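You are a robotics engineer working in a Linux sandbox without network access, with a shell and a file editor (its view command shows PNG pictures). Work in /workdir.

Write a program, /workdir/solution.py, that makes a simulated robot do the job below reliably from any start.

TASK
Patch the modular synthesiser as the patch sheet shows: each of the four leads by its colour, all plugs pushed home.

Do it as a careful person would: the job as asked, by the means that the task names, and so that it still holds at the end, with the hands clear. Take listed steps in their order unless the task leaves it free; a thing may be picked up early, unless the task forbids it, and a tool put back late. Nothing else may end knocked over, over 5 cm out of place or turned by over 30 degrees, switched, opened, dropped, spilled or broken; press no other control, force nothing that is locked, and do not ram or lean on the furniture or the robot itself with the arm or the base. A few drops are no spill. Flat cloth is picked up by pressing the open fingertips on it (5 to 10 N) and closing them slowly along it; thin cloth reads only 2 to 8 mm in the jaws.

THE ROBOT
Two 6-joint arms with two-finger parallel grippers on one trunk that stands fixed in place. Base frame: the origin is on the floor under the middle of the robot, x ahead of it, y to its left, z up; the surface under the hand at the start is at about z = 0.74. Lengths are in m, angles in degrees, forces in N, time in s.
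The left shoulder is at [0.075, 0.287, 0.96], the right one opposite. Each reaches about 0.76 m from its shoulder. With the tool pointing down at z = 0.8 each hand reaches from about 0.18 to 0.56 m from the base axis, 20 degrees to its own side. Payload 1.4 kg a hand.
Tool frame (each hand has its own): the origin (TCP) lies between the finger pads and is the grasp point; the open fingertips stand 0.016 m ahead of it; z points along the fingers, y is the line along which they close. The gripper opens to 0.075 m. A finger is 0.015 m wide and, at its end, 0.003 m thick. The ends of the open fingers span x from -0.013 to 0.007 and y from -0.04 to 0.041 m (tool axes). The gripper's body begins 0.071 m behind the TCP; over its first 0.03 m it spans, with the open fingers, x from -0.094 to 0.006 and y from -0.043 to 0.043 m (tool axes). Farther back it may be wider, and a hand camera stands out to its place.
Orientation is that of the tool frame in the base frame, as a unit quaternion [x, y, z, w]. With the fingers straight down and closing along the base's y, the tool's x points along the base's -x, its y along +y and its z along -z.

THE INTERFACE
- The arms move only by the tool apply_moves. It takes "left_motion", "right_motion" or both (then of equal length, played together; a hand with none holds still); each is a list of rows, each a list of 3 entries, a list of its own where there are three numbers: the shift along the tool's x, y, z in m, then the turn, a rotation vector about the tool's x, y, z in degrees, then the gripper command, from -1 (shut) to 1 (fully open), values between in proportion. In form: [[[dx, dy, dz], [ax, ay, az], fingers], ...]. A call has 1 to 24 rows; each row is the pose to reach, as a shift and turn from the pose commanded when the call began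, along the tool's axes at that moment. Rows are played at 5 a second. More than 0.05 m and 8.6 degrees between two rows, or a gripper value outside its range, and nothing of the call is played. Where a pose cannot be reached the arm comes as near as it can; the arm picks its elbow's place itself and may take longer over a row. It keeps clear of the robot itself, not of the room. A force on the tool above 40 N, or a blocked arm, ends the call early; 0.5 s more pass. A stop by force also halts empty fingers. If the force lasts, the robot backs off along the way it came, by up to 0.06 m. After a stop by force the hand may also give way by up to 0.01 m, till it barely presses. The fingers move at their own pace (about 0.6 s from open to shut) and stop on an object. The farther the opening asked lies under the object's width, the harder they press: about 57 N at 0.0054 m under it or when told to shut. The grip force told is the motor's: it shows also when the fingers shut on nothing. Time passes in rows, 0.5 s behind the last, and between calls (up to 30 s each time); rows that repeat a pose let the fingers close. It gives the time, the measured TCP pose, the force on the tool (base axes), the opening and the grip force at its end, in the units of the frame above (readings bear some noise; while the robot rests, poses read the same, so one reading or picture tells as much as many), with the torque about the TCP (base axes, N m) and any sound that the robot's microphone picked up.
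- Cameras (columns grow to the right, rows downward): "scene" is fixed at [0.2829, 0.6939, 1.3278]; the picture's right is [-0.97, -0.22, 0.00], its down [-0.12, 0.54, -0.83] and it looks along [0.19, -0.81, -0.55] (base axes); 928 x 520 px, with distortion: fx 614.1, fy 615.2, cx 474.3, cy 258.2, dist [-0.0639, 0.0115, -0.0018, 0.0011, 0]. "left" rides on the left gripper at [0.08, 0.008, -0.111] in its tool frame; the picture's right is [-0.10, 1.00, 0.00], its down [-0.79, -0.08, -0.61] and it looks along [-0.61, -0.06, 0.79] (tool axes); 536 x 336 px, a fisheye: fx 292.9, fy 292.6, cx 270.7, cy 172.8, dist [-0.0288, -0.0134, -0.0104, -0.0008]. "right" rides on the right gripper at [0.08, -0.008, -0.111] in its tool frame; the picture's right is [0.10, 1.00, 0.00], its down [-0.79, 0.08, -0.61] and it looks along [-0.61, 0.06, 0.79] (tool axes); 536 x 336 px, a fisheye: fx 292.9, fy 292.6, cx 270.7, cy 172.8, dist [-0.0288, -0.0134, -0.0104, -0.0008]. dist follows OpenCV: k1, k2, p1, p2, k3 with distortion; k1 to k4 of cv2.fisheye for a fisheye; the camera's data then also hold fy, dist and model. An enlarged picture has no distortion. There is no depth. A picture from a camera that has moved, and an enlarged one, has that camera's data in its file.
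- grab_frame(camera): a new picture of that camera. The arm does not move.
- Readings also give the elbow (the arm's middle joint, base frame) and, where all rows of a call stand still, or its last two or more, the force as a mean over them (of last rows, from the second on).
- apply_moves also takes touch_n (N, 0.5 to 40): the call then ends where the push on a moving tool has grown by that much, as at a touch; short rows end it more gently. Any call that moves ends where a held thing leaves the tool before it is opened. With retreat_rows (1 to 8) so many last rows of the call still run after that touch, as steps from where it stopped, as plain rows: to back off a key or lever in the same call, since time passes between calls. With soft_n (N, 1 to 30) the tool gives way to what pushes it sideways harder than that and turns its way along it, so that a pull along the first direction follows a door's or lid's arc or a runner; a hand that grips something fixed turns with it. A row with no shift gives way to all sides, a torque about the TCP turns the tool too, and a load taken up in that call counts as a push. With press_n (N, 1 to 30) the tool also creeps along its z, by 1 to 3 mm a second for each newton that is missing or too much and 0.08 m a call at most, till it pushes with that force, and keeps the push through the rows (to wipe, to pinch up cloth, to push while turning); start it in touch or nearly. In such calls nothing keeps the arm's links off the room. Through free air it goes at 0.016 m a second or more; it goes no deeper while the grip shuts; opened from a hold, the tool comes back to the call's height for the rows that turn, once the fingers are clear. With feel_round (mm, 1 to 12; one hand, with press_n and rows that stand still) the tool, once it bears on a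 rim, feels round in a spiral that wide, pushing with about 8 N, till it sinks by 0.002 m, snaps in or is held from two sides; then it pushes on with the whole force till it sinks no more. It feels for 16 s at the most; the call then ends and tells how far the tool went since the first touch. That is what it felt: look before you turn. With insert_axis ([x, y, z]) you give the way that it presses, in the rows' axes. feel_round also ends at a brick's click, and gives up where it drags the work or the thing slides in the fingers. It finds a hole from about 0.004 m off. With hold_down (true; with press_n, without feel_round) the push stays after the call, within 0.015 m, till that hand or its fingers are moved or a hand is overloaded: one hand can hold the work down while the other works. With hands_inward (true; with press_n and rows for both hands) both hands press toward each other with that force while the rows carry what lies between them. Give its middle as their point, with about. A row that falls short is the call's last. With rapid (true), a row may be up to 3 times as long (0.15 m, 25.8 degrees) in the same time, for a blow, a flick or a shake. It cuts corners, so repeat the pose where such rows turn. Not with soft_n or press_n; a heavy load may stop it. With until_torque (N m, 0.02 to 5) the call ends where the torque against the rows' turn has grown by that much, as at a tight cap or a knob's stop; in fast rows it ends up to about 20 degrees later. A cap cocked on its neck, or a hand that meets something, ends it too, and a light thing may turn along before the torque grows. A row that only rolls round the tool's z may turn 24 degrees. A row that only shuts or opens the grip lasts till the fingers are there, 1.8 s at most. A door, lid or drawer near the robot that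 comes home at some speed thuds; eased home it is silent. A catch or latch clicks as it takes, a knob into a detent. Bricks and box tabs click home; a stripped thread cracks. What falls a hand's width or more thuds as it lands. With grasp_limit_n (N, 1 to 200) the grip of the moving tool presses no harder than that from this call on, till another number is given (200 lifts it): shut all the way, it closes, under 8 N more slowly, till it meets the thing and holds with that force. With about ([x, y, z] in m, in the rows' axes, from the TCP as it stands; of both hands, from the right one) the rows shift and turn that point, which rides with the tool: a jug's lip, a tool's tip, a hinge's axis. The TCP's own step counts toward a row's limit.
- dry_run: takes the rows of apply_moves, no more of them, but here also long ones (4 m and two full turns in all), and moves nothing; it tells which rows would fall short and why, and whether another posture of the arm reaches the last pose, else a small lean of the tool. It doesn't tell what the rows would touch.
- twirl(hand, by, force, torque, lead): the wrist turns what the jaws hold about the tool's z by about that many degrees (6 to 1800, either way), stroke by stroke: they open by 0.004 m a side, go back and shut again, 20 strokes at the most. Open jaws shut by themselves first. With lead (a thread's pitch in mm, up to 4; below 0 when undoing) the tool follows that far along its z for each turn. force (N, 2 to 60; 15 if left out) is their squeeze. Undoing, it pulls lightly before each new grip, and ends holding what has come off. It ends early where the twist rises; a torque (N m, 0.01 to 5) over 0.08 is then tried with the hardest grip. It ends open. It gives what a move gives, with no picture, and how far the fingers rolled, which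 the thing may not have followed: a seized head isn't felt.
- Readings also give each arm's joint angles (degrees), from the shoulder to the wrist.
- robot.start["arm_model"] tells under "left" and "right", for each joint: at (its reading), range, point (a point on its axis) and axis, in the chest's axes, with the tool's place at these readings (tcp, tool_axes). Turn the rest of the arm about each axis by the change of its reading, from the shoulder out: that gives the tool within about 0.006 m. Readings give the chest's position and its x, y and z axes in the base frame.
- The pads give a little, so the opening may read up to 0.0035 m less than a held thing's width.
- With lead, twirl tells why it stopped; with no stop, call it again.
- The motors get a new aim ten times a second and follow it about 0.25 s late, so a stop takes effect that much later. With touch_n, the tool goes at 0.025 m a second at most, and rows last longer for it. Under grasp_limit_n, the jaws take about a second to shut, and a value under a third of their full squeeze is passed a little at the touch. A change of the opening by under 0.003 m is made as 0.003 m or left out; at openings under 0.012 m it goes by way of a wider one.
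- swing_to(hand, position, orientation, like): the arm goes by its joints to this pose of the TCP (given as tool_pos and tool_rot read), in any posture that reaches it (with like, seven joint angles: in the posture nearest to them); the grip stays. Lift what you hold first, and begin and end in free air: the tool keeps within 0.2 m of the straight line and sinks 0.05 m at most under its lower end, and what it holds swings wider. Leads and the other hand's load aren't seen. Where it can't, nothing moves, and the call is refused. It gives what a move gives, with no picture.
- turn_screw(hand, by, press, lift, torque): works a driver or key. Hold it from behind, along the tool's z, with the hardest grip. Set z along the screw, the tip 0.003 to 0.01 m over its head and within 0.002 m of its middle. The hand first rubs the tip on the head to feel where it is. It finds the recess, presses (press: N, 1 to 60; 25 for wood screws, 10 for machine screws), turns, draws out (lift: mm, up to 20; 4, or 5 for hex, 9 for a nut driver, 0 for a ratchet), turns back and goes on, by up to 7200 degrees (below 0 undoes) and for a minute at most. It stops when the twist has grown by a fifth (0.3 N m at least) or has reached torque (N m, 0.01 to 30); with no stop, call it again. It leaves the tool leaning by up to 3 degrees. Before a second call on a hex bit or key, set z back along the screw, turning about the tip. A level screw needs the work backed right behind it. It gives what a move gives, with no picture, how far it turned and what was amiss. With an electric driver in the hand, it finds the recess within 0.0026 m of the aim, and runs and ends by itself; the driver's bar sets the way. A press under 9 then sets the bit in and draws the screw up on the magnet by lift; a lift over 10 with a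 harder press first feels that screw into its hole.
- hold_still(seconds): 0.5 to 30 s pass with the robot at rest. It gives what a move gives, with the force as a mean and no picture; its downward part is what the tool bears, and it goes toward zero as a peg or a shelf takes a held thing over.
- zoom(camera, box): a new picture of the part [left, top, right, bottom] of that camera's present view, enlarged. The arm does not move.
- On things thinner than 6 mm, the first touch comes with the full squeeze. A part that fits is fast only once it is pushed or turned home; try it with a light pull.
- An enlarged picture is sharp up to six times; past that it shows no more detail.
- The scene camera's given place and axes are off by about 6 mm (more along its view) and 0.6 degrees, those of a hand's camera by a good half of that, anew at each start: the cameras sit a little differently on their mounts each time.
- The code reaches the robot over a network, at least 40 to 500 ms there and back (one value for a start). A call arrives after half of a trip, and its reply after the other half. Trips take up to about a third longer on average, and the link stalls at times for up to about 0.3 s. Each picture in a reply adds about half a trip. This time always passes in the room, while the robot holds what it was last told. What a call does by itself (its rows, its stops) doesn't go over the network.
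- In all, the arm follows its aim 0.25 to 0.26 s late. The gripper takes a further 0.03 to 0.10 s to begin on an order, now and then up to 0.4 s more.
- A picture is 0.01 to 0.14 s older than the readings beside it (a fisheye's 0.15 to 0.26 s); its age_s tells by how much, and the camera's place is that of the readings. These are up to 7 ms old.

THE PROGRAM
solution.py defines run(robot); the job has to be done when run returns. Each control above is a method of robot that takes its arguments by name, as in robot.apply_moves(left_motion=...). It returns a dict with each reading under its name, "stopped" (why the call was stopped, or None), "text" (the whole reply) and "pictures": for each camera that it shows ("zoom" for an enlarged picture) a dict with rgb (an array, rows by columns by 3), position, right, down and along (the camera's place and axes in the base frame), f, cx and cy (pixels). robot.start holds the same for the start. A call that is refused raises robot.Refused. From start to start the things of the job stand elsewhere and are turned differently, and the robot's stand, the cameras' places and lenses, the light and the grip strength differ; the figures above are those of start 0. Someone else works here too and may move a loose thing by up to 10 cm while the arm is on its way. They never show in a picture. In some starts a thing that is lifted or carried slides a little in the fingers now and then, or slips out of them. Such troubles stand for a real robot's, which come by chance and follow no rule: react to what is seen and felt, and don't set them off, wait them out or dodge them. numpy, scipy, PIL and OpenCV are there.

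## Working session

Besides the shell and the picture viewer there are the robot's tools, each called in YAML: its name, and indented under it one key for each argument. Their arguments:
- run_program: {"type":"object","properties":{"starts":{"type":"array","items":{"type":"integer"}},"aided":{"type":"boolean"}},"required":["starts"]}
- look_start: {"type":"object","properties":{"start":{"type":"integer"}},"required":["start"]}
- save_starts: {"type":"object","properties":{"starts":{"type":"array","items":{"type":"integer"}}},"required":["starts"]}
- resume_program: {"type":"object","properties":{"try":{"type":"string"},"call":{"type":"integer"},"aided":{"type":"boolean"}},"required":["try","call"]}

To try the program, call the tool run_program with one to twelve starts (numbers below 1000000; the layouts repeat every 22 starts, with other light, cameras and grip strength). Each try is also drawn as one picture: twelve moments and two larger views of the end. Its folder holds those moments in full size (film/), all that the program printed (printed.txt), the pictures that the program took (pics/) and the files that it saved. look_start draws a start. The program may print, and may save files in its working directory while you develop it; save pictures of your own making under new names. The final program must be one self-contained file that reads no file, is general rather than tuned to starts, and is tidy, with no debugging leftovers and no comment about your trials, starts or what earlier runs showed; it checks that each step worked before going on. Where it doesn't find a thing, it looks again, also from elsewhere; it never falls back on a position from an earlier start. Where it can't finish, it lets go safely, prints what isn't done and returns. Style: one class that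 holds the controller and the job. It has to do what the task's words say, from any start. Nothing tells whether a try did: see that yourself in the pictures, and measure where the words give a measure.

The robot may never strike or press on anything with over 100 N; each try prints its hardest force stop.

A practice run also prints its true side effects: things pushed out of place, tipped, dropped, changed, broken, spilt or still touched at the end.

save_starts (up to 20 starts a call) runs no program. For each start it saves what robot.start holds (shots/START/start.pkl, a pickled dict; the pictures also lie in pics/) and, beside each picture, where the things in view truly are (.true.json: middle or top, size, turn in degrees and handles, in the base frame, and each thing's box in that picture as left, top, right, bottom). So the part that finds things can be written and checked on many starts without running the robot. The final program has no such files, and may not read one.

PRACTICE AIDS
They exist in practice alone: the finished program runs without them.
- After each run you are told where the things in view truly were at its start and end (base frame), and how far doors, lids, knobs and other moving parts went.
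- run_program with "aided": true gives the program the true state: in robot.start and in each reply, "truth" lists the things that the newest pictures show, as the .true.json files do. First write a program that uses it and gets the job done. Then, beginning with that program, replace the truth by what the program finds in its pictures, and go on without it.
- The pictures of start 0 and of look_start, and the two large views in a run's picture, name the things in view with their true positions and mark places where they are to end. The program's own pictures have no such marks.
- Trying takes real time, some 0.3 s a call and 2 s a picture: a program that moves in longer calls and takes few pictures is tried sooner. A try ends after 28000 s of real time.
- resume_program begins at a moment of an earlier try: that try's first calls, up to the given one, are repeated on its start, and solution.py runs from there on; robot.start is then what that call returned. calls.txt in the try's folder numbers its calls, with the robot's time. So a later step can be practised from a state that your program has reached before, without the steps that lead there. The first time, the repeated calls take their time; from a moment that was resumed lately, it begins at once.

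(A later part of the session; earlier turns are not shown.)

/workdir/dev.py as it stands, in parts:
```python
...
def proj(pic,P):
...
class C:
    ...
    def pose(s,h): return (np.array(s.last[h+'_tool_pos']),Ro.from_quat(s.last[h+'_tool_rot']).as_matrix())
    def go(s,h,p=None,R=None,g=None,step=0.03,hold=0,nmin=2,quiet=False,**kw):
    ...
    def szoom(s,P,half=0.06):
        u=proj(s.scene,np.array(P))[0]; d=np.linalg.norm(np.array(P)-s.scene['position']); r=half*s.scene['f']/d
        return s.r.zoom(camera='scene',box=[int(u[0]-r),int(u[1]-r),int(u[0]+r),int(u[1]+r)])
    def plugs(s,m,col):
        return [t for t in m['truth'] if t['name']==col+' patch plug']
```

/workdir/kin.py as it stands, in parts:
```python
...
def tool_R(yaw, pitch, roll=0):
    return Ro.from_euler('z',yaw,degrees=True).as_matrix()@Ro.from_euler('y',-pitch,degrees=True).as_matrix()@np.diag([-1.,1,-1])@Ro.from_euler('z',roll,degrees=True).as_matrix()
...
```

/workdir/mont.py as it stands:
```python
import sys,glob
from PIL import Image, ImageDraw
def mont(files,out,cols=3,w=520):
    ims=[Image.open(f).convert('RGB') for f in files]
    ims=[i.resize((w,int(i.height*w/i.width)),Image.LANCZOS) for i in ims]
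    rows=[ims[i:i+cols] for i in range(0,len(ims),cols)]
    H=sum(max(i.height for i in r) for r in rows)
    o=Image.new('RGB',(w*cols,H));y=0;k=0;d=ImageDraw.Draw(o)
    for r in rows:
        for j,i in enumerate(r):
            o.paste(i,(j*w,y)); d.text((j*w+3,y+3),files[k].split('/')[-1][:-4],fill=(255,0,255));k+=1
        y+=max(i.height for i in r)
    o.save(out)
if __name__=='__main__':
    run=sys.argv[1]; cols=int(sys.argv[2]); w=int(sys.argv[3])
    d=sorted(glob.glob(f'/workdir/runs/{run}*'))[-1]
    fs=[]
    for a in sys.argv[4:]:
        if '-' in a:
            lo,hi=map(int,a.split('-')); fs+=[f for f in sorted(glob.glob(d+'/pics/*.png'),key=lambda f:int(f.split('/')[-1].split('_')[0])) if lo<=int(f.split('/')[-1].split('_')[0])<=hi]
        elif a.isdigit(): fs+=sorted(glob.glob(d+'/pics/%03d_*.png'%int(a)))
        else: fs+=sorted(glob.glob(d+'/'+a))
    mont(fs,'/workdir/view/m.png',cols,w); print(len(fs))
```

View /workdir/view/m.png

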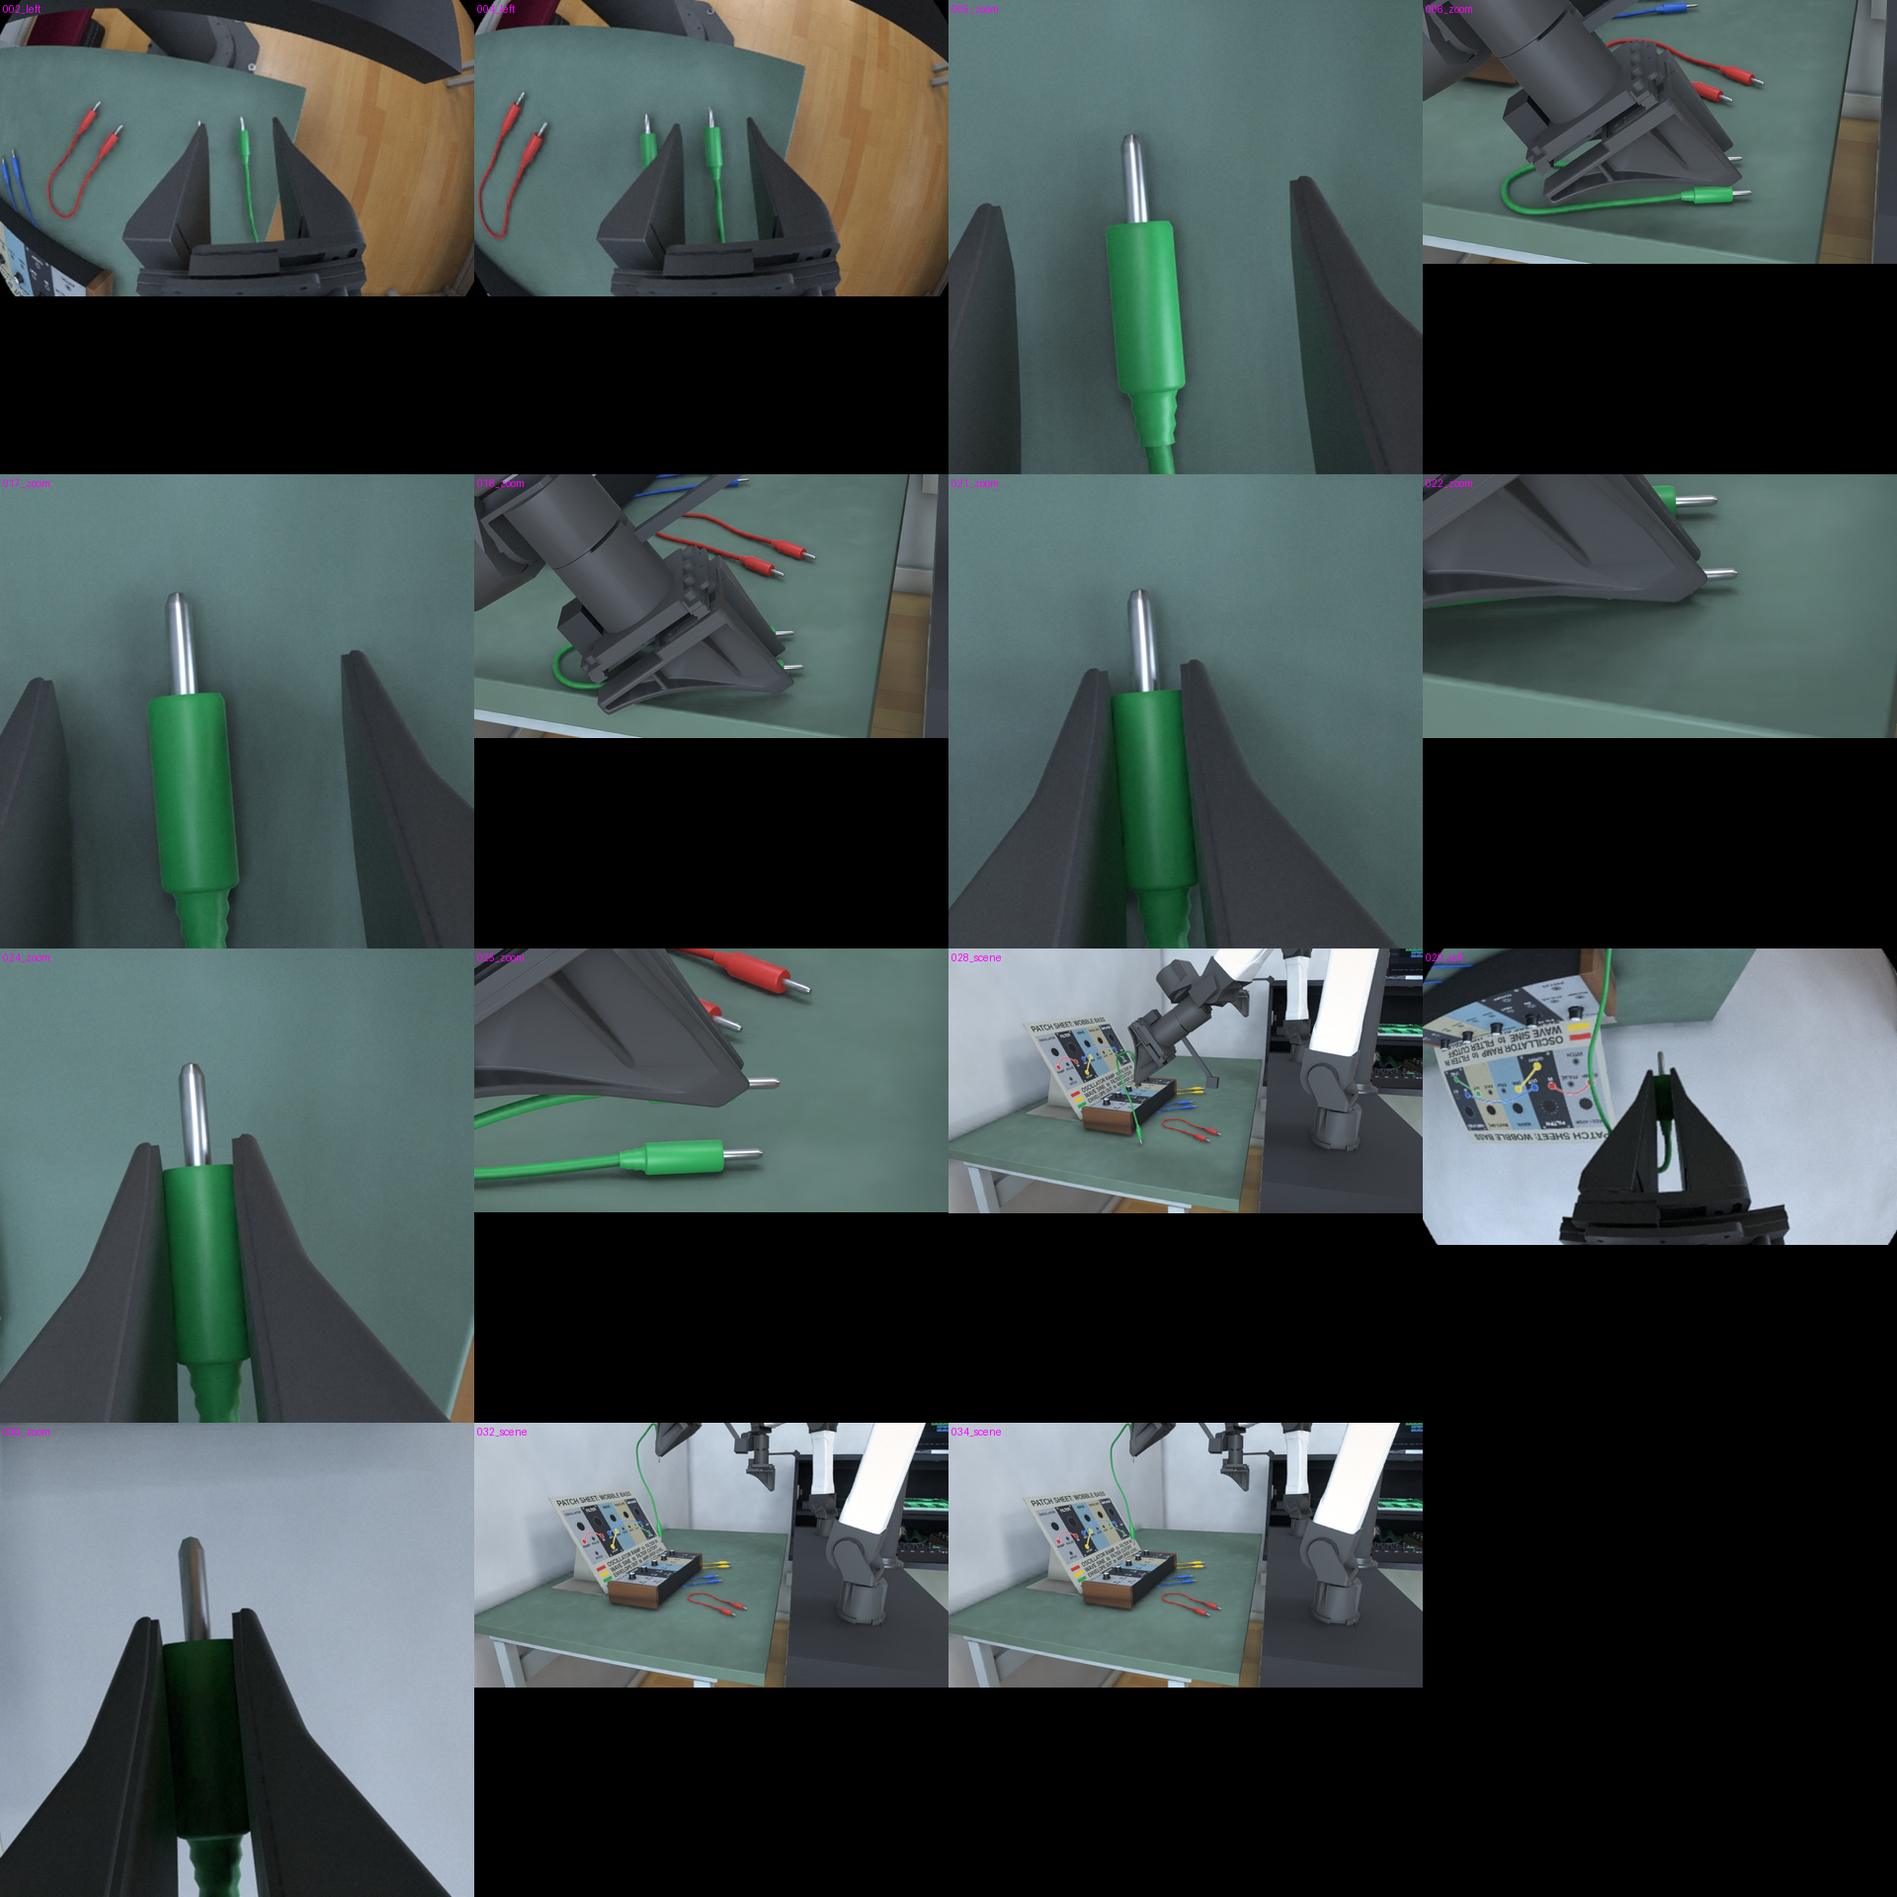

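```bash
cd /workdir; ls runs/004_start9/pics; cat > rect.py <<'E'
import json,cv2,numpy as np
from dev import proj
def load(f):
    p=json.load(open(f[:-4]+'.json'))
    for k in('position','right','down','along','dist'):
        if k in p: p[k]=np.array(p[k],float)
    p['rgb']=cv2.imread(f)[:,:,::-1].copy(); return p
def rectify(pic,O,U,V,w,h,res):
    u,v=np.meshgrid((np.arange(w)-(w-1)/2)*res,(np.arange(h)-(h-1)/2)*res)
    P=np.array(O)+u.reshape(-1,1)*U+v.reshape(-1,1)*V
    uv=proj(pic,P).astype(np.float32).reshape(h,w,2)
    return cv2.remap(pic['rgb'],uv[...,0],uv[...,1],cv2.INTER_CUBIC)
if __name__=='__main__':
    a=np.radians(-92);U=np.array([np.cos(a),np.sin(a),0]);V=np.array([np.sin(a),-np.cos(a),0])
    ims=[rectify(load(f'runs/004_start9/pics/00{i}_zoom.png'),[0.544,-0.087,0.798],U,V,1801,801,0.0002) for i in (4,5,6)]
    o=ims[1].copy()
    o[:,:600]=ims[2][:,:600]; o[:,1200:]=ims[0][:,1200:]
    cv2.imwrite('view/panel.png',o[:,:,::-1])
E
python3 rect.py
```

```text
000_left.json
000_left.png
000_right.json
000_right.png
000_scene.json
000_scene.png
003_zoom.json
003_zoom.png
004_zoom.json
004_zoom.png
005_zoom.json
005_zoom.png
006_zoom.json
006_zoom.png
```

View /workdir/view/panel.png

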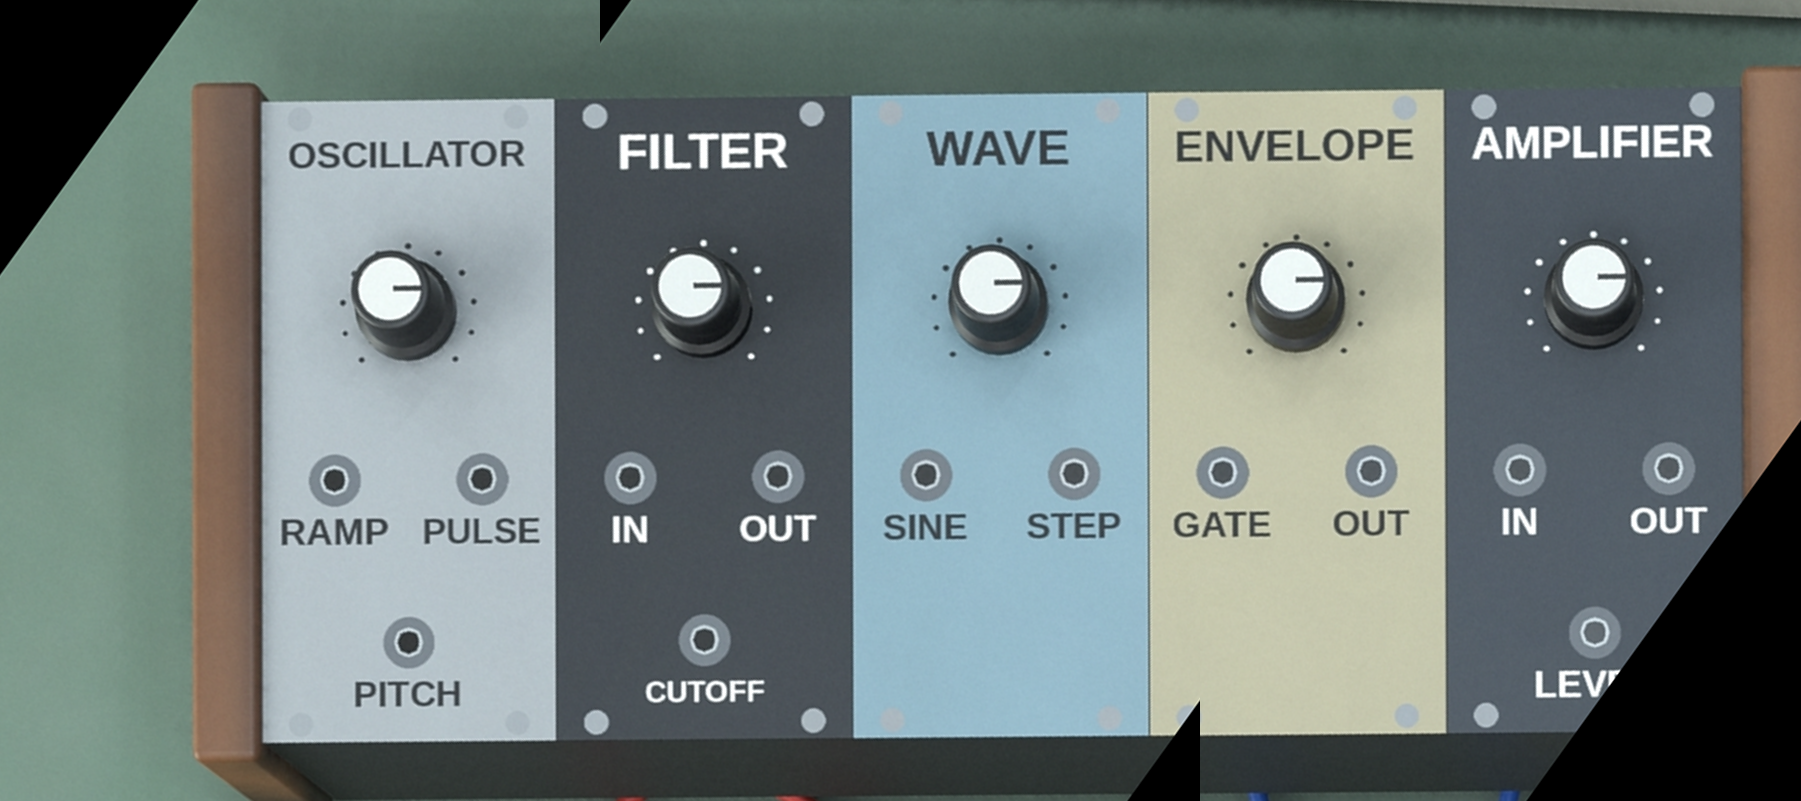

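```bash
cd /workdir; cat > solution.py <<'E'
import sys; sys.path.insert(0,'/workdir')
from dev import *
def run(robot):
    c=C(robot)
    pl=c.plugs(robot.start,'green')[0]; P=np.array(pl['centre']); yaw=pl['yaw']+90
    kn={t['name'].split()[0]:np.array(t['pivot']) for t in robot.start['truth'] if 'knob' in t['name']}
    a=np.radians(-93);U=np.array([np.cos(a),np.sin(a),0]);V=np.array([np.sin(a),-np.cos(a),0])
    O=np.array([0.537,-0.022,0.798])
    J=O-0.135*U+0.012*V
    R=tool_R(yaw,-38)
    back=np.array([np.cos(np.radians(yaw)),np.sin(np.radians(yaw)),0])
    P=P+0.007*back
    G=np.array([-0.008,0,0.012])
    c.go('left',P+[0,0,0.10]-R@G,R,g=-0.1)
    c.go('left',P+[0,0,0.02]-R@G,R)
    c.go('left',P+[0,0,0.004]-R@G,R,hold=1)
    robot.zoom(camera='left',box=[220,90,340,210])
    c.go('left',g=-1,hold=3)
    robot.zoom(camera='left',box=[220,90,340,210])
    c.go('left',P+[0,0,0.06]-R@G,R)
    R=tool_R(-3,52)
    c.go('left',[0.42,0.15,0.9],R)
    c.go('left',J+[-0.01,0,0.07],R)
    robot.zoom(camera='left',box=[150,20,390,260])
    for hh in (0.02,0.008,0.005,0.005,0.005):
        m=robot.grab_frame(camera='scene'); pl=max(c.plugs(m,'green'),key=lambda t:t['centre'][2]); print(pl)
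        e=J+[0,0,0.024+hh]-pl['centre']
        c.go('left',c.cmd['left'][0]+e,hold=1)
    m=robot.zoom(camera='left',box=[150,20,390,260])
    robot.zoom(camera='left',box=[225,70,325,170])
    m=c.szoom(J+[0,0,0.01],0.03);print(c.plugs(m,'green'))
    ax=R.T@np.array([0,0,-1.])
    for pn in (10,20,28):
        t=time.time()
        kw=dict(feel_round=3) if pn==10 else {}
        m=c.go('left',nmin=4,press_n=pn,insert_axis=list(ax),**kw)
        m=c.szoom(J+[0,0,0.01],0.03);print(c.plugs(m,'green'))
        robot.zoom(camera='left',box=[225,70,325,170])
    c.cmd['left']=c.pose('left')
    c.go('left',g=-0.55,hold=3)
    m=c.szoom(J+[0,0,0.01],0.03);print(c.plugs(m,'green'))
    c.go('left',c.cmd['left'][0]+[-0.06,0,0.04])
    m=robot.grab_frame(camera='scene');print(c.plugs(m,'green'))
    m=robot.zoom(camera='left',box=[150,20,390,260])
E
```

```text
(no output)
```

run_program:
  starts: [3]
  aided: true

```text
start 3: the program ran to its end; ended at 43 s after 37 calls; force stops 0; side effects: none; picture: runs/005_start3/film.png
truly, at the start (base frame, m): red synthesiser lead middle [0.376, 0.058, 0.743]; red patch plug middle [0.305, 0.12, 0.745], turned -118.0 degrees; red patch plug middle [0.284, 0.081, 0.745], turned -118.0 degrees; yellow synthesiser lead middle [0.483, -0.211, 0.743]; yellow patch plug middle [0.389, -0.222, 0.745], turned -69.0 degrees; yellow patch plug middle [0.405, -0.263, 0.745], turned -69.0 degrees; green synthesiser lead middle [0.361, 0.276, 0.743]; green patch plug middle [0.268, 0.268, 0.745], turned -71.0 degrees; green patch plug middle [0.282, 0.226, 0.745], turned -71.0 degrees; blue synthesiser lead middle [0.476, -0.046, 0.743]; blue patch plug middle [0.386, -0.073, 0.745], turned -60.0 degrees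; blue patch plug middle [0.408, -0.111, 0.745], turned -60.0 degrees; oscillator knob middle [0.565, 0.096, 0.805], turned to 0.0 degrees (shut -135.0, open 135.0); filter knob middle [0.562, 0.036, 0.805], turned to 0.0 degrees (shut -135.0, open 135.0); wave knob middle [0.559, -0.023, 0.805], turned to 0.0 degrees (shut -135.0, open 135.0); modular synthesiser middle [0.537, -0.022, 0.77], turned -93.0 degrees
truly, at the end (base frame, m): red synthesiser lead middle [0.376, 0.058, 0.743]; red patch plug middle [0.305, 0.12, 0.745], turned -118.0 degrees; red patch plug middle [0.284, 0.081, 0.745], turned -118.0 degrees; yellow synthesiser lead middle [0.483, -0.211, 0.743]; yellow patch plug middle [0.389, -0.222, 0.745], turned -69.0 degrees; yellow patch plug middle [0.405, -0.263, 0.745], turned -69.0 degrees; green synthesiser lead middle [0.531, 0.062, 0.846]; green patch plug middle [0.532, 0.113, 0.808], turned -91.0 degrees; green patch plug middle [0.465, 0.108, 0.769], turned -98.0 degrees; blue synthesiser lead middle [0.476, -0.046, 0.743]; blue patch plug middle [0.386, -0.073, 0.745], turned -60.0 degrees; blue patch plug middle [0.408, -0.111, 0.745], turned -60.0 degrees; oscillator knob middle [0.566, 0.096, 0.805], turned to -0.0 degrees (shut -135.0, open 135.0); filter knob middle [0.563, 0.036, 0.805], turned to -0.0 degrees (shut -135.0, open 135.0); modular synthesiser middle [0.538, -0.022, 0.77], turned -93.0 degrees; wave knob middle [0.56, -0.024, 0.805], turned to -0.0 degrees (shut -135.0, open 135.0)
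truly, parts that move: oscillator knob turns from -135 (shut) to 135 (open) degrees: 0 at the start, 0 to 0 on the way, -0 at the end; filter knob turns from -135 (shut) to 135 (open) degrees: 0 at the start, 0 to 0 on the way, -0 at the end; wave knob turns from -135 (shut) to 135 (open) degrees: 0 at the start, 0 to 0 on the way, -0 at the end
0.791]}]
left t 33.1 real 24.0 pos [0.523, 0.1165, 0.8128] err [ -1.5  -0.2 -13.2] [-0.1 -3.9  1.7] F [-0.6, -0.1, 1.3] w 0.0096 55.1 stopped in row 4 (left hand): it sank and bears again, or is held from two sides; the commanded pose is now the measured one ['the left tool went since the first touch: [-0.0025, -0.0003, -0.0071]', 'stopped in row 4 (left hand): it sank and bears again, or is held from two sides; the commanded pose is now the measured one']
[{'name': 'green patch plug', 'centre': [0.531, 0.113, 0.814], 'size': [0.011, 0.011, 0.048], 'yaw': -89.0, 'tilt': 2, 'foot_top_z': [0.79, 0.839]}, {'name': 'green patch plug', 'centre': [0.465, 0.107, 0.768], 'size': [0.011, 0.011, 0.048], 'yaw': -93.0, 'tilt': 38, 'foot_top_z': [0.745, 0.791]}]
left t 35.4 real 3.7 pos [0.5239, 0.1168, 0.8099] err [ -0.6   0.1 -16.1] [ 1.  -5.2  2. ] F [-13.9, 3.2, 13.8] w 0.0096 55.1 None []
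[{'name': 'green patch plug', 'centre': [0.531, 0.113, 0.813], 'size': [0.011, 0.011, 0.048], 'yaw': -89.0, 'tilt': 3, 'foot_top_z': [0.789, 0.837]}, {'name': 'green patch plug', 'centre': [0.465, 0.107, 0.768], 'size': [0.011, 0.011, 0.048], 'yaw': -93.0, 'tilt': 38, 'foot_top_z': [0.745, 0.791]}]
left t 37.6 real 4.1 pos [0.5256, 0.1164, 0.8034] err [  1.1  -0.3 -22.6] [ 1.9 -6.5  2.7] F [-22.8, 4.5, 22.4] w 0.0096 54.8 None ['heard: snap']
[{'name': 'green patch plug', 'centre': [0.532, 0.113, 0.808], 'size': [0.011, 0.011, 0.048], 'yaw': -89.0, 'tilt': 1, 'foot_top_z': [0.784, 0.832]}, {'name': 'green patch plug', 'centre': [0.465, 0.108, 0.769], 'size': [0.011, 0.011, 0.048], 'yaw': -96.0, 'tilt': 40, 'foot_top_z': [0.745, 0.792]}]
left t 40.3 real 4.1 pos [0.537, 0.1136, 0.8009] err [11.4 -2.8 -2.5] [-2.2 -2.5 -0.4] F [-5.6, 1.6, 6.6] w 0.0168 0.5 None []
[{'name': 'green patch plug', 'centre': [0.533, 0.113, 0.808], 'size': [0.011, 0.011, 0.048], 'yaw': -91.0, 'tilt': 1, 'foot_top_z': [0.784, 0.832]}, {'name': 'green patch plug', 'centre': [0.465, 0.108, 0.769], 'size': [0.011, 0.011, 0.048], 'yaw': -98.0, 'tilt': 40, 'foot_top_z': [0.746, 0.792]}]
left t 42.0 real 1.8 pos [0.4689, 0.1193, 0.8146] err [  3.3   2.9 -28.8] [-2.2  2.5 -1.4] F [1.5, -1.7, -2.7] w 0.0166 0.0 None []
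[{'name': 'green patch plug', 'centre': [0.532, 0.113, 0.808], 'size': [0.011, 0.011, 0.048], 'yaw': -91.0, 'tilt': 1, 'foot_top_z': [0.784, 0.832]}, {'name': 'green patch plug', 'centre': [0.465, 0.108, 0.769], 'size': [0.011, 0.011, 0.048], 'yaw': -98.0, 'tilt': 40, 'foot_top_z': [0.746, 0.792]}]
```

```bash
cd /workdir; cut -c1-210 runs/005_start3/printed.txt | head -20; python3 mont.py 005_start3 4 400 4 6 10 21-40
```

```text
left t 2.2 real 1.3 pos [0.2755, 0.2701, 0.8602] err [-0.1 -0.5  0.8] [0.2 0.2 0.1] F [-1.6, -0.3, 0.0] w 0.0336 0.1 None []
left t 3.6 real 0.7 pos [0.2756, 0.2709, 0.7794] err [-0.   0.3  0. ] [0.  0.  0.1] F [-2.8, -0.5, 1.4] w 0.0336 0.0 None []
left t 4.9 real 0.7 pos [0.2757, 0.2701, 0.7658] err [ 0.1 -0.5  2.4] [ 0.1 -0.1 -0. ] F [0.1, 1.5, 2.9] w 0.0336 0.1 None []
left t 7.4 real 2.1 pos [0.276, 0.2682, 0.7655] err [ 0.4 -2.4  2.1] [-0.3 -0.3  0.4] F [1.0, -0.2, 0.7] w 0.0096 54.8 None []
left t 8.9 real 1.8 pos [0.2743, 0.2692, 0.8148] err [-1.3 -1.4 -4.6] [-0.1 -0.3  0. ] F [2.5, 0.3, -1.9] w 0.0096 55.1 None []
left t 12.5 real 6.0 pos [0.4202, 0.1492, 0.9001] err [ 0.2 -0.8  0.1] [-0.2  0.3  0.3] F [0.7, 0.1, 0.6] w 0.0096 54.7 None []
left t 14.0 real 3.3 pos [0.5216, 0.1136, 0.8649] err [-0.5  0.2 -3.1] [0.2 0.  0. ] F [-3.3, 0.5, -0.4] w 0.0096 54.3 None []
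{'name': 'green patch plug', 'centre': [0.529, 0.108, 0.865], 'size': [0.011, 0.011, 0.048], 'yaw': -91.0, 'tilt': 2, 'foot_top_z': [0.841, 0.89]}
left t 16.1 real 3.0 pos [0.5256, 0.1189, 0.8469] err [0.4 0.  1.9] [ 0.  -0.2  0.1] F [0.1, -0.2, -0.1] w 0.0096 54.6 None []
{'name': 'green patch plug', 'centre': [0.533, 0.114, 0.847], 'size': [0.011, 0.011, 0.048], 'yaw': -91.0, 'tilt': 2, 'foot_top_z': [0.823, 0.872]}
left t 17.8 real 3.0 pos [0.5245, 0.1188, 0.8286] err [0.3 0.5 0.6] [0.2 0.  0. ] F [-0.3, 0.4, 0.0] w 0.0096 55.0 None []
{'name': 'green patch plug', 'centre': [0.532, 0.114, 0.829], 'size': [0.011, 0.011, 0.048], 'yaw': -91.0, 'tilt': 2, 'foot_top_z': [0.805, 0.853]}
left t 19.4 real 2.5 pos [0.5245, 0.1182, 0.827] err [0.2 0.4 1. ] [ 0.1 -0.  -0. ] F [-0.3, 0.4, 0.7] w 0.0096 54.8 None []
{'name': 'green patch plug', 'centre': [0.532, 0.114, 0.827], 'size': [0.011, 0.011, 0.048], 'yaw': -91.0, 'tilt': 2, 'foot_top_z': [0.803, 0.852]}
left t 21.1 real 1.5 pos [0.5243, 0.1177, 0.827] err [-0.1  0.5  1. ] [ 0.1 -0.  -0. ] F [0.6, 0.2, -0.1] w 0.0096 55.1 None []
{'name': 'green patch plug', 'centre': [0.532, 0.114, 0.827], 'size': [0.011, 0.011, 0.048], 'yaw': -91.0, 'tilt': 2, 'foot_top_z': [0.803, 0.851]}
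left t 22.8 real 2.1 pos [0.5243, 0.1178, 0.8265] err [-0.2  1.1  0.5] [ 0.2  0.  -0.1] F [-1.2, -0.4, 0.5] w 0.0096 55.4 None []
[{'name': 'green patch plug', 'centre': [0.532, 0.114, 0.827], 'size': [0.011, 0.011, 0.048], 'yaw': -91.0, 'tilt': 2, 'foot_top_z': [0.802, 0.851]}, {'name': 'green patch plug', 'centre': [0.465, 0.107, 0.768]
left t 33.1 real 24.0 pos [0.523, 0.1165, 0.8128] err [ -1.5  -0.2 -13.2] [-0.1 -3.9  1.7] F [-0.6, -0.1, 1.3] w 0.0096 55.1 stopped in row 4 (left hand): it sank and bears again, or is held from two sides; the
[{'name': 'green patch plug', 'centre': [0.531, 0.113, 0.814], 'size': [0.011, 0.011, 0.048], 'yaw': -89.0, 'tilt': 2, 'foot_top_z': [0.79, 0.839]}, {'name': 'green patch plug', 'centre': [0.465, 0.107, 0.768],
13
```

View /workdir/view/m.png

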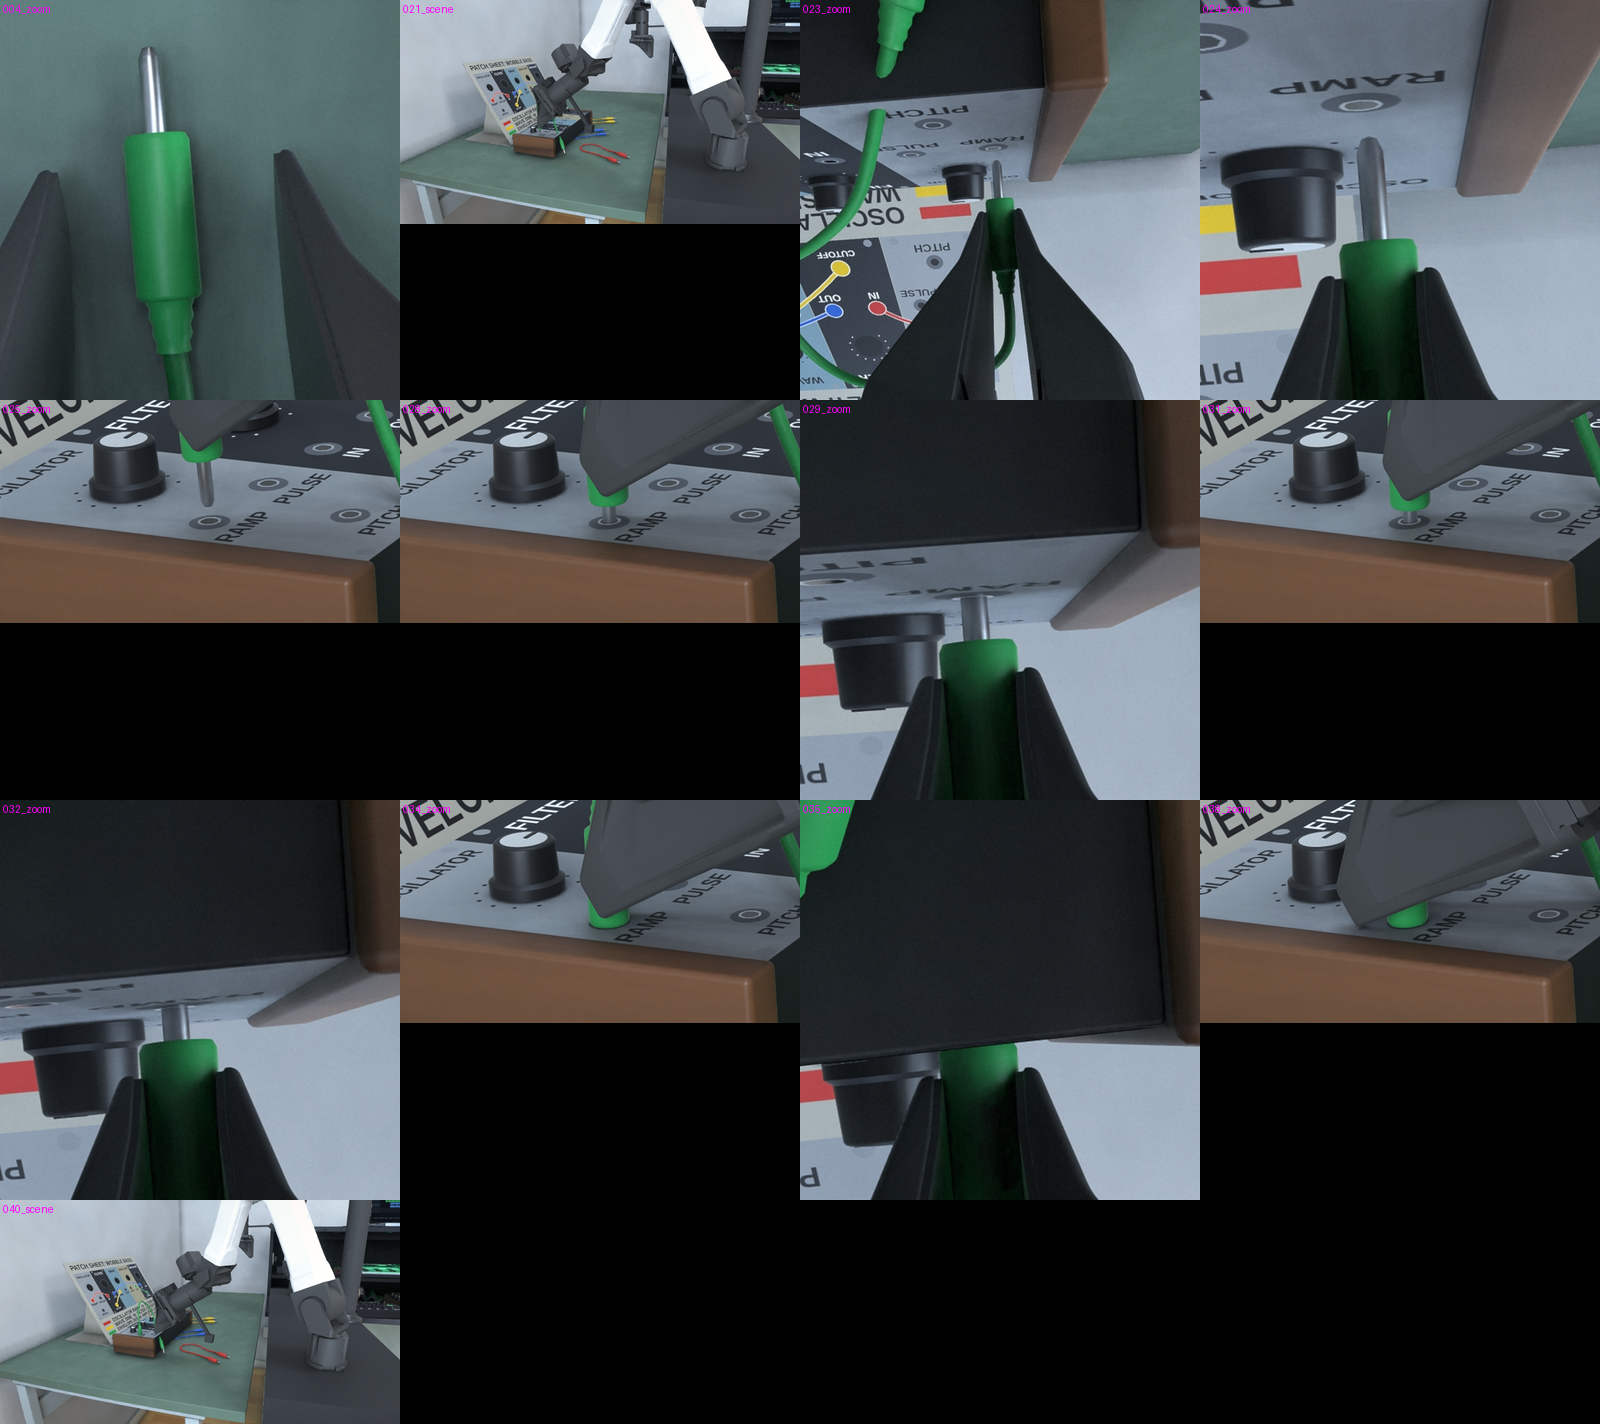

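```bash
cd /workdir; cat > solution.py <<'E'
import sys; sys.path.insert(0,'/workdir')
from dev import *
def run(robot):
    c=C(robot); log=[]
    def snap(tag,h,box):
        m=robot.zoom(camera=h,box=box)
        log.append(dict(tag=tag,hand=h,pic=m['pictures']['zoom'],state={k:v for k,v in c.last.items() if k not in('pictures','truth')},cmd=dict(c.cmd),truth=m.get('truth')))
    park={'left':[0.24,0.36,1.0],'right':[0.24,-0.36,1.0]}
    for h in park: c.go(h,park[h],tool_R(0,0),quiet=True)
    snap('scene','scene',[0,0,928,520])
    u=proj(c.scene,np.array([0.68,0,0.87]))[0]
    snap('sheet','scene',[max(0,int(u[0]-220)),max(0,int(u[1]-170)),min(928,int(u[0]+220)),min(520,int(u[1]+170))])
    for h,sg in(('left',1),('right',-1)):
        for i,(p,yaw,pitch) in enumerate([((0.33,0.12,0.98),0,0),((0.42,0.10,0.92),0,0),((0.42,0.14,0.90),-30,-10),((0.45,0.05,0.92),0,30),((0.48,0.10,0.90),-10,52),((0.48,-0.05,0.88),-25,52),((0.50,0.0,0.86),0,52),((0.48,0.10,0.90),-10,52),((0.40,0.10,1.02),-10,52),((0.38,0.2,0.92),-40,20),((0.32,0.1,0.93),0,-20)]):
            c.go(h,[p[0],sg*p[1],p[2]],tool_R(sg*yaw,pitch),hold=1,step=0.045,quiet=True)
            snap('panel',h,[100,0,440,336] if i in(0,1,2,3,8,9,10) else [140,0,400,260])
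        c.go(h,[0.28,sg*0.07,0.86],tool_R(sg*10,-38),hold=1,quiet=True)
        snap('table',h,[100,0,440,336])
        for g in(1,0,-0.6):
            c.go(h,g=g,hold=3,quiet=True); snap('fingers',h,[175,70,365,230])
        c.go(h,park[h],tool_R(0,0),g=1,step=0.045,quiet=True)
    pickle.dump(dict(log=log,start=robot.start),open('log.pkl','wb'))
E
```

```text
(no output)
```

run_program:
  starts: [5,6,19,14]
  aided: true

```text
start 5: the program ran to its end; ended at 90 s after 66 calls; force stops 0; side effects: none; picture: runs/006_start5/film.png
truly, at the start (base frame, m): red synthesiser lead middle [0.408, 0.205, 0.743]; red patch plug middle [0.314, 0.199, 0.745], turned -73.0 degrees; red patch plug middle [0.327, 0.157, 0.745], turned -73.0 degrees; yellow synthesiser lead middle [0.446, -0.12, 0.743]; yellow patch plug middle [0.355, -0.096, 0.745], turned -91.0 degrees; yellow patch plug middle [0.354, -0.14, 0.745], turned -91.0 degrees; green synthesiser lead middle [0.442, 0.314, 0.743]; green patch plug middle [0.374, 0.38, 0.745], turned -120.0 degrees; green patch plug middle [0.352, 0.342, 0.745], turned -120.0 degrees; blue synthesiser lead middle [0.441, 0.066, 0.743]; blue patch plug middle [0.348, 0.076, 0.745], turned -83.0 degrees; blue patch plug middle [0.353, 0.033, 0.745], turned -83.0 degrees; oscillator knob middle [0.593, 0.248, 0.805], turned to -0.0 degrees (shut -135.0, open 135.0); filter knob middle [0.59, 0.188, 0.805], turned to -0.0 degrees (shut -135.0, open 135.0); wave knob middle [0.587, 0.129, 0.805], turned to -0.0 degrees (shut -135.0, open 135.0); modular synthesiser middle [0.565, 0.13, 0.77], turned -93.0 degrees
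truly, at the end (base frame, m): red synthesiser lead middle [0.408, 0.205, 0.743]; red patch plug middle [0.314, 0.199, 0.745], turned -73.0 degrees; red patch plug middle [0.327, 0.157, 0.745], turned -73.0 degrees; yellow synthesiser lead middle [0.446, -0.12, 0.743]; yellow patch plug middle [0.355, -0.096, 0.745], turned -91.0 degrees; yellow patch plug middle [0.354, -0.14, 0.745], turned -91.0 degrees; green synthesiser lead middle [0.442, 0.314, 0.743]; green patch plug middle [0.374, 0.38, 0.745], turned -120.0 degrees; green patch plug middle [0.352, 0.342, 0.745], turned -120.0 degrees; blue synthesiser lead middle [0.441, 0.066, 0.743]; blue patch plug middle [0.348, 0.076, 0.745], turned -83.0 degrees; blue patch plug middle [0.353, 0.033, 0.745], turned -83.0 degrees; oscillator knob middle [0.593, 0.248, 0.805], turned to -0.0 degrees (shut -135.0, open 135.0); filter knob middle [0.59, 0.188, 0.805], turned to -0.0 degrees (shut -135.0, open 135.0)
truly, parts that move: oscillator knob turns from -135 (shut) to 135 (open) degrees: -0 at the start, -0 to -0 on the way, -0 at the end; filter knob turns from -135 (shut) to 135 (open) degrees: -0 at the start, -0 to -0 on the way, -0 at the end; wave knob turns from -135 (shut) to 135 (open) degrees: -0 at the start, -0 to -0 on the way, -0 at the end; amplifier knob turns from -135 (shut) to 135 (open) degrees: -0 at the start, -0 to -0 on the way, -0 at the end; envelope knob turns from -135 (shut) to 135 (open) degrees: -0 at the start, -0 to -0 on the way, -0 at the end

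start 6: the program ran to its end; ended at 77 s after 66 calls; force stops 0; side effects: none; picture: runs/006_start6/film.png
truly, at the start (base frame, m): red synthesiser lead middle [0.48, 0.154, 0.743]; red patch plug middle [0.387, 0.171, 0.745], turned -58.0 degrees; red patch plug middle [0.41, 0.134, 0.745], turned -58.0 degrees; yellow synthesiser lead middle [0.418, -0.131, 0.743]; yellow patch plug middle [0.324, -0.12, 0.745], turned -83.0 degrees; yellow patch plug middle [0.33, -0.164, 0.745], turned -83.0 degrees; green synthesiser lead middle [0.405, 0.313, 0.743]; green patch plug middle [0.312, 0.298, 0.745], turned -67.0 degrees; green patch plug middle [0.33, 0.258, 0.745], turned -67.0 degrees; blue synthesiser lead middle [0.466, -0.038, 0.743]; blue patch plug middle [0.382, 0.002, 0.745], turned -102.0 degrees; blue patch plug middle [0.373, -0.041, 0.745], turned -102.0 degrees; oscillator knob middle [0.561, 0.168, 0.805], turned to 0.0 degrees (shut -135.0, open 135.0); filter knob middle [0.565, 0.109, 0.805], turned to 0.0 degrees (shut -135.0, open 135.0); wave knob middle [0.57, 0.049, 0.805], turned to 0.0 degrees (shut -135.0, open 135.0); modular synthesiser middle [0.548, 0.047, 0.77], turned -86.0 degrees
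truly, at the end (base frame, m): red synthesiser lead middle [0.48, 0.154, 0.743]; red patch plug middle [0.387, 0.171, 0.745], turned -58.0 degrees; red patch plug middle [0.41, 0.134, 0.745], turned -58.0 degrees; yellow synthesiser lead middle [0.418, -0.131, 0.743]; yellow patch plug middle [0.324, -0.12, 0.745], turned -83.0 degrees; yellow patch plug middle [0.33, -0.164, 0.745], turned -83.0 degrees; green synthesiser lead middle [0.405, 0.313, 0.743]; green patch plug middle [0.312, 0.298, 0.745], turned -67.0 degrees; green patch plug middle [0.33, 0.258, 0.745], turned -67.0 degrees; blue synthesiser lead middle [0.466, -0.038, 0.743]; blue patch plug middle [0.382, 0.002, 0.745], turned -102.0 degrees; blue patch plug middle [0.373, -0.041, 0.745], turned -102.0 degrees; oscillator knob middle [0.561, 0.168, 0.805], turned to 0.0 degrees (shut -135.0, open 135.0)
truly, parts that move: oscillator knob turns from -135 (shut) to 135 (open) degrees: 0 at the start, 0 to 0 on the way, 0 at the end; filter knob turns from -135 (shut) to 135 (open) degrees: 0 at the start, 0 to 0 on the way, 0 at the end; wave knob turns from -135 (shut) to 135 (open) degrees: 0 at the start, 0 to 0 on the way, 0 at the end; amplifier knob turns from -135 (shut) to 135 (open) degrees: 0 at the start, 0 to 0 on the way, 0 at the end; envelope knob turns from -135 (shut) to 135 (open) degrees: 0 at the start, 0 to 0 on the way, 0 at the end

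start 19: the program ran to its end; ended at 64 s after 66 calls; force stops 0; side effects: none; picture: runs/006_start19/film.png
truly, at the start (base frame, m): red synthesiser lead middle [0.428, -0.061, 0.743]; red patch plug middle [0.335, -0.074, 0.745], turned -69.0 degrees; red patch plug middle [0.351, -0.115, 0.746], turned -69.0 degrees; yellow synthesiser lead middle [0.337, -0.23, 0.743]; yellow patch plug middle [0.249, -0.262, 0.745], turned -56.0 degrees; yellow patch plug middle [0.273, -0.299, 0.745], turned -57.0 degrees; green synthesiser lead middle [0.339, 0.062, 0.743]; green patch plug middle [0.279, 0.135, 0.745], turned -126.0 degrees; green patch plug middle [0.253, 0.099, 0.745], turned -126.0 degrees; blue synthesiser lead middle [0.338, -0.133, 0.743]; blue patch plug middle [0.245, -0.135, 0.745], turned -75.0 degrees; blue patch plug middle [0.256, -0.178, 0.745], turned -75.0 degrees; amplifier knob middle [0.539, -0.243, 0.805], turned to -0.0 degrees (shut -135.0, open 135.0); envelope knob middle [0.542, -0.183, 0.805], turned to -0.0 degrees (shut -135.0, open 135.0); wave knob middle [0.545, -0.123, 0.805], turned to -0.0 degrees (shut -135.0, open 135.0); modular synthesiser middle [0.523, -0.122, 0.77], turned -93.0 degrees
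truly, at the end (base frame, m): red synthesiser lead middle [0.428, -0.061, 0.743]; red patch plug middle [0.335, -0.074, 0.745], turned -69.0 degrees; red patch plug middle [0.351, -0.115, 0.746], turned -69.0 degrees; yellow synthesiser lead middle [0.337, -0.23, 0.743]; yellow patch plug middle [0.249, -0.262, 0.745], turned -56.0 degrees; yellow patch plug middle [0.273, -0.299, 0.745], turned -57.0 degrees; green synthesiser lead middle [0.339, 0.062, 0.743]; green patch plug middle [0.279, 0.135, 0.745], turned -126.0 degrees; green patch plug middle [0.253, 0.099, 0.745], turned -126.0 degrees; blue synthesiser lead middle [0.338, -0.133, 0.743]; blue patch plug middle [0.245, -0.135, 0.745], turned -75.0 degrees; blue patch plug middle [0.256, -0.178, 0.745], turned -75.0 degrees; amplifier knob middle [0.539, -0.243, 0.805], turned to -0.0 degrees (shut -135.0, open 135.0); modular synthesiser middle [0.523, -0.122, 0.77], turned -93.0 degrees
truly, parts that move: amplifier knob turns from -135 (shut) to 135 (open) degrees: -0 at the start, -0 to -0 on the way, -0 at the end; envelope knob turns from -135 (shut) to 135 (open) degrees: -0 at the start, -0 to -0 on the way, -0 at the end; wave knob turns from -135 (shut) to 135 (open) degrees: -0 at the start, -0 to -0 on the way, -0 at the end; oscillator knob turns from -135 (shut) to 135 (open) degrees: -0 at the start, -0 to -0 on the way, -0 at the end; filter knob turns from -135 (shut) to 135 (open) degrees: -0 at the start, -0 to -0 on the way, -0 at the end

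start 14: the program ran to its end; ended at 79 s after 66 calls; force stops 0; side effects: none; picture: runs/006_start14/film.png
truly, at the start (base frame, m): red synthesiser lead middle [0.482, 0.02, 0.742]; red patch plug middle [0.398, 0.062, 0.745], turned -103.0 degrees; red patch plug middle [0.388, 0.019, 0.745], turned -103.0 degrees; yellow synthesiser lead middle [0.377, -0.285, 0.743]; yellow patch plug middle [0.29, -0.251, 0.745], turned -98.0 degrees; yellow patch plug middle [0.283, -0.294, 0.745], turned -98.0 degrees; green synthesiser lead middle [0.388, 0.121, 0.743]; green patch plug middle [0.331, 0.196, 0.745], turned -129.0 degrees; green patch plug middle [0.304, 0.162, 0.745], turned -129.0 degrees; blue synthesiser lead middle [0.422, -0.144, 0.743]; blue patch plug middle [0.328, -0.138, 0.745], turned -80.0 degrees; blue patch plug middle [0.336, -0.182, 0.745], turned -80.0 degrees; amplifier knob middle [0.54, -0.192, 0.805], turned to -0.0 degrees (shut -135.0, open 135.0); envelope knob middle [0.541, -0.132, 0.805], turned to -0.0 degrees (shut -135.0, open 135.0); oscillator knob middle [0.546, 0.047, 0.805], turned to -0.0 degrees (shut -135.0, open 135.0); wave knob middle [0.543, -0.073, 0.805], turned to -0.0 degrees (shut -135.0, open 135.0)
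truly, at the end (base frame, m): red synthesiser lead middle [0.482, 0.02, 0.742]; red patch plug middle [0.398, 0.062, 0.745], turned -103.0 degrees; red patch plug middle [0.388, 0.019, 0.745], turned -103.0 degrees; yellow synthesiser lead middle [0.377, -0.285, 0.743]; yellow patch plug middle [0.29, -0.251, 0.745], turned -98.0 degrees; yellow patch plug middle [0.283, -0.294, 0.745], turned -98.0 degrees; green synthesiser lead middle [0.388, 0.121, 0.743]; green patch plug middle [0.331, 0.196, 0.745], turned -129.0 degrees; green patch plug middle [0.304, 0.162, 0.745], turned -129.0 degrees; blue synthesiser lead middle [0.422, -0.144, 0.743]; blue patch plug middle [0.328, -0.138, 0.745], turned -80.0 degrees; blue patch plug middle [0.336, -0.182, 0.745], turned -80.0 degrees; amplifier knob middle [0.54, -0.192, 0.805], turned to -0.0 degrees (shut -135.0, open 135.0); envelope knob middle [0.541, -0.132, 0.805], turned to -0.0 degrees (shut -135.0, open 135.0)
truly, parts that move: amplifier knob turns from -135 (shut) to 135 (open) degrees: -0 at the start, -0 to -0 on the way, -0 at the end; envelope knob turns from -135 (shut) to 135 (open) degrees: -0 at the start, -0 to -0 on the way, -0 at the end; oscillator knob turns from -135 (shut) to 135 (open) degrees: -0 at the start, -0 to -0 on the way, -0 at the end; wave knob turns from -135 (shut) to 135 (open) degrees: -0 at the start, -0 to -0 on the way, -0 at the end; filter knob turns from -135 (shut) to 135 (open) degrees: -0 at the start, -0 to -0 on the way, -0 at the end
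```

```bash
cd /workdir; python3 mont.py 006_start6 6 300 1-200
```

```text
32
```

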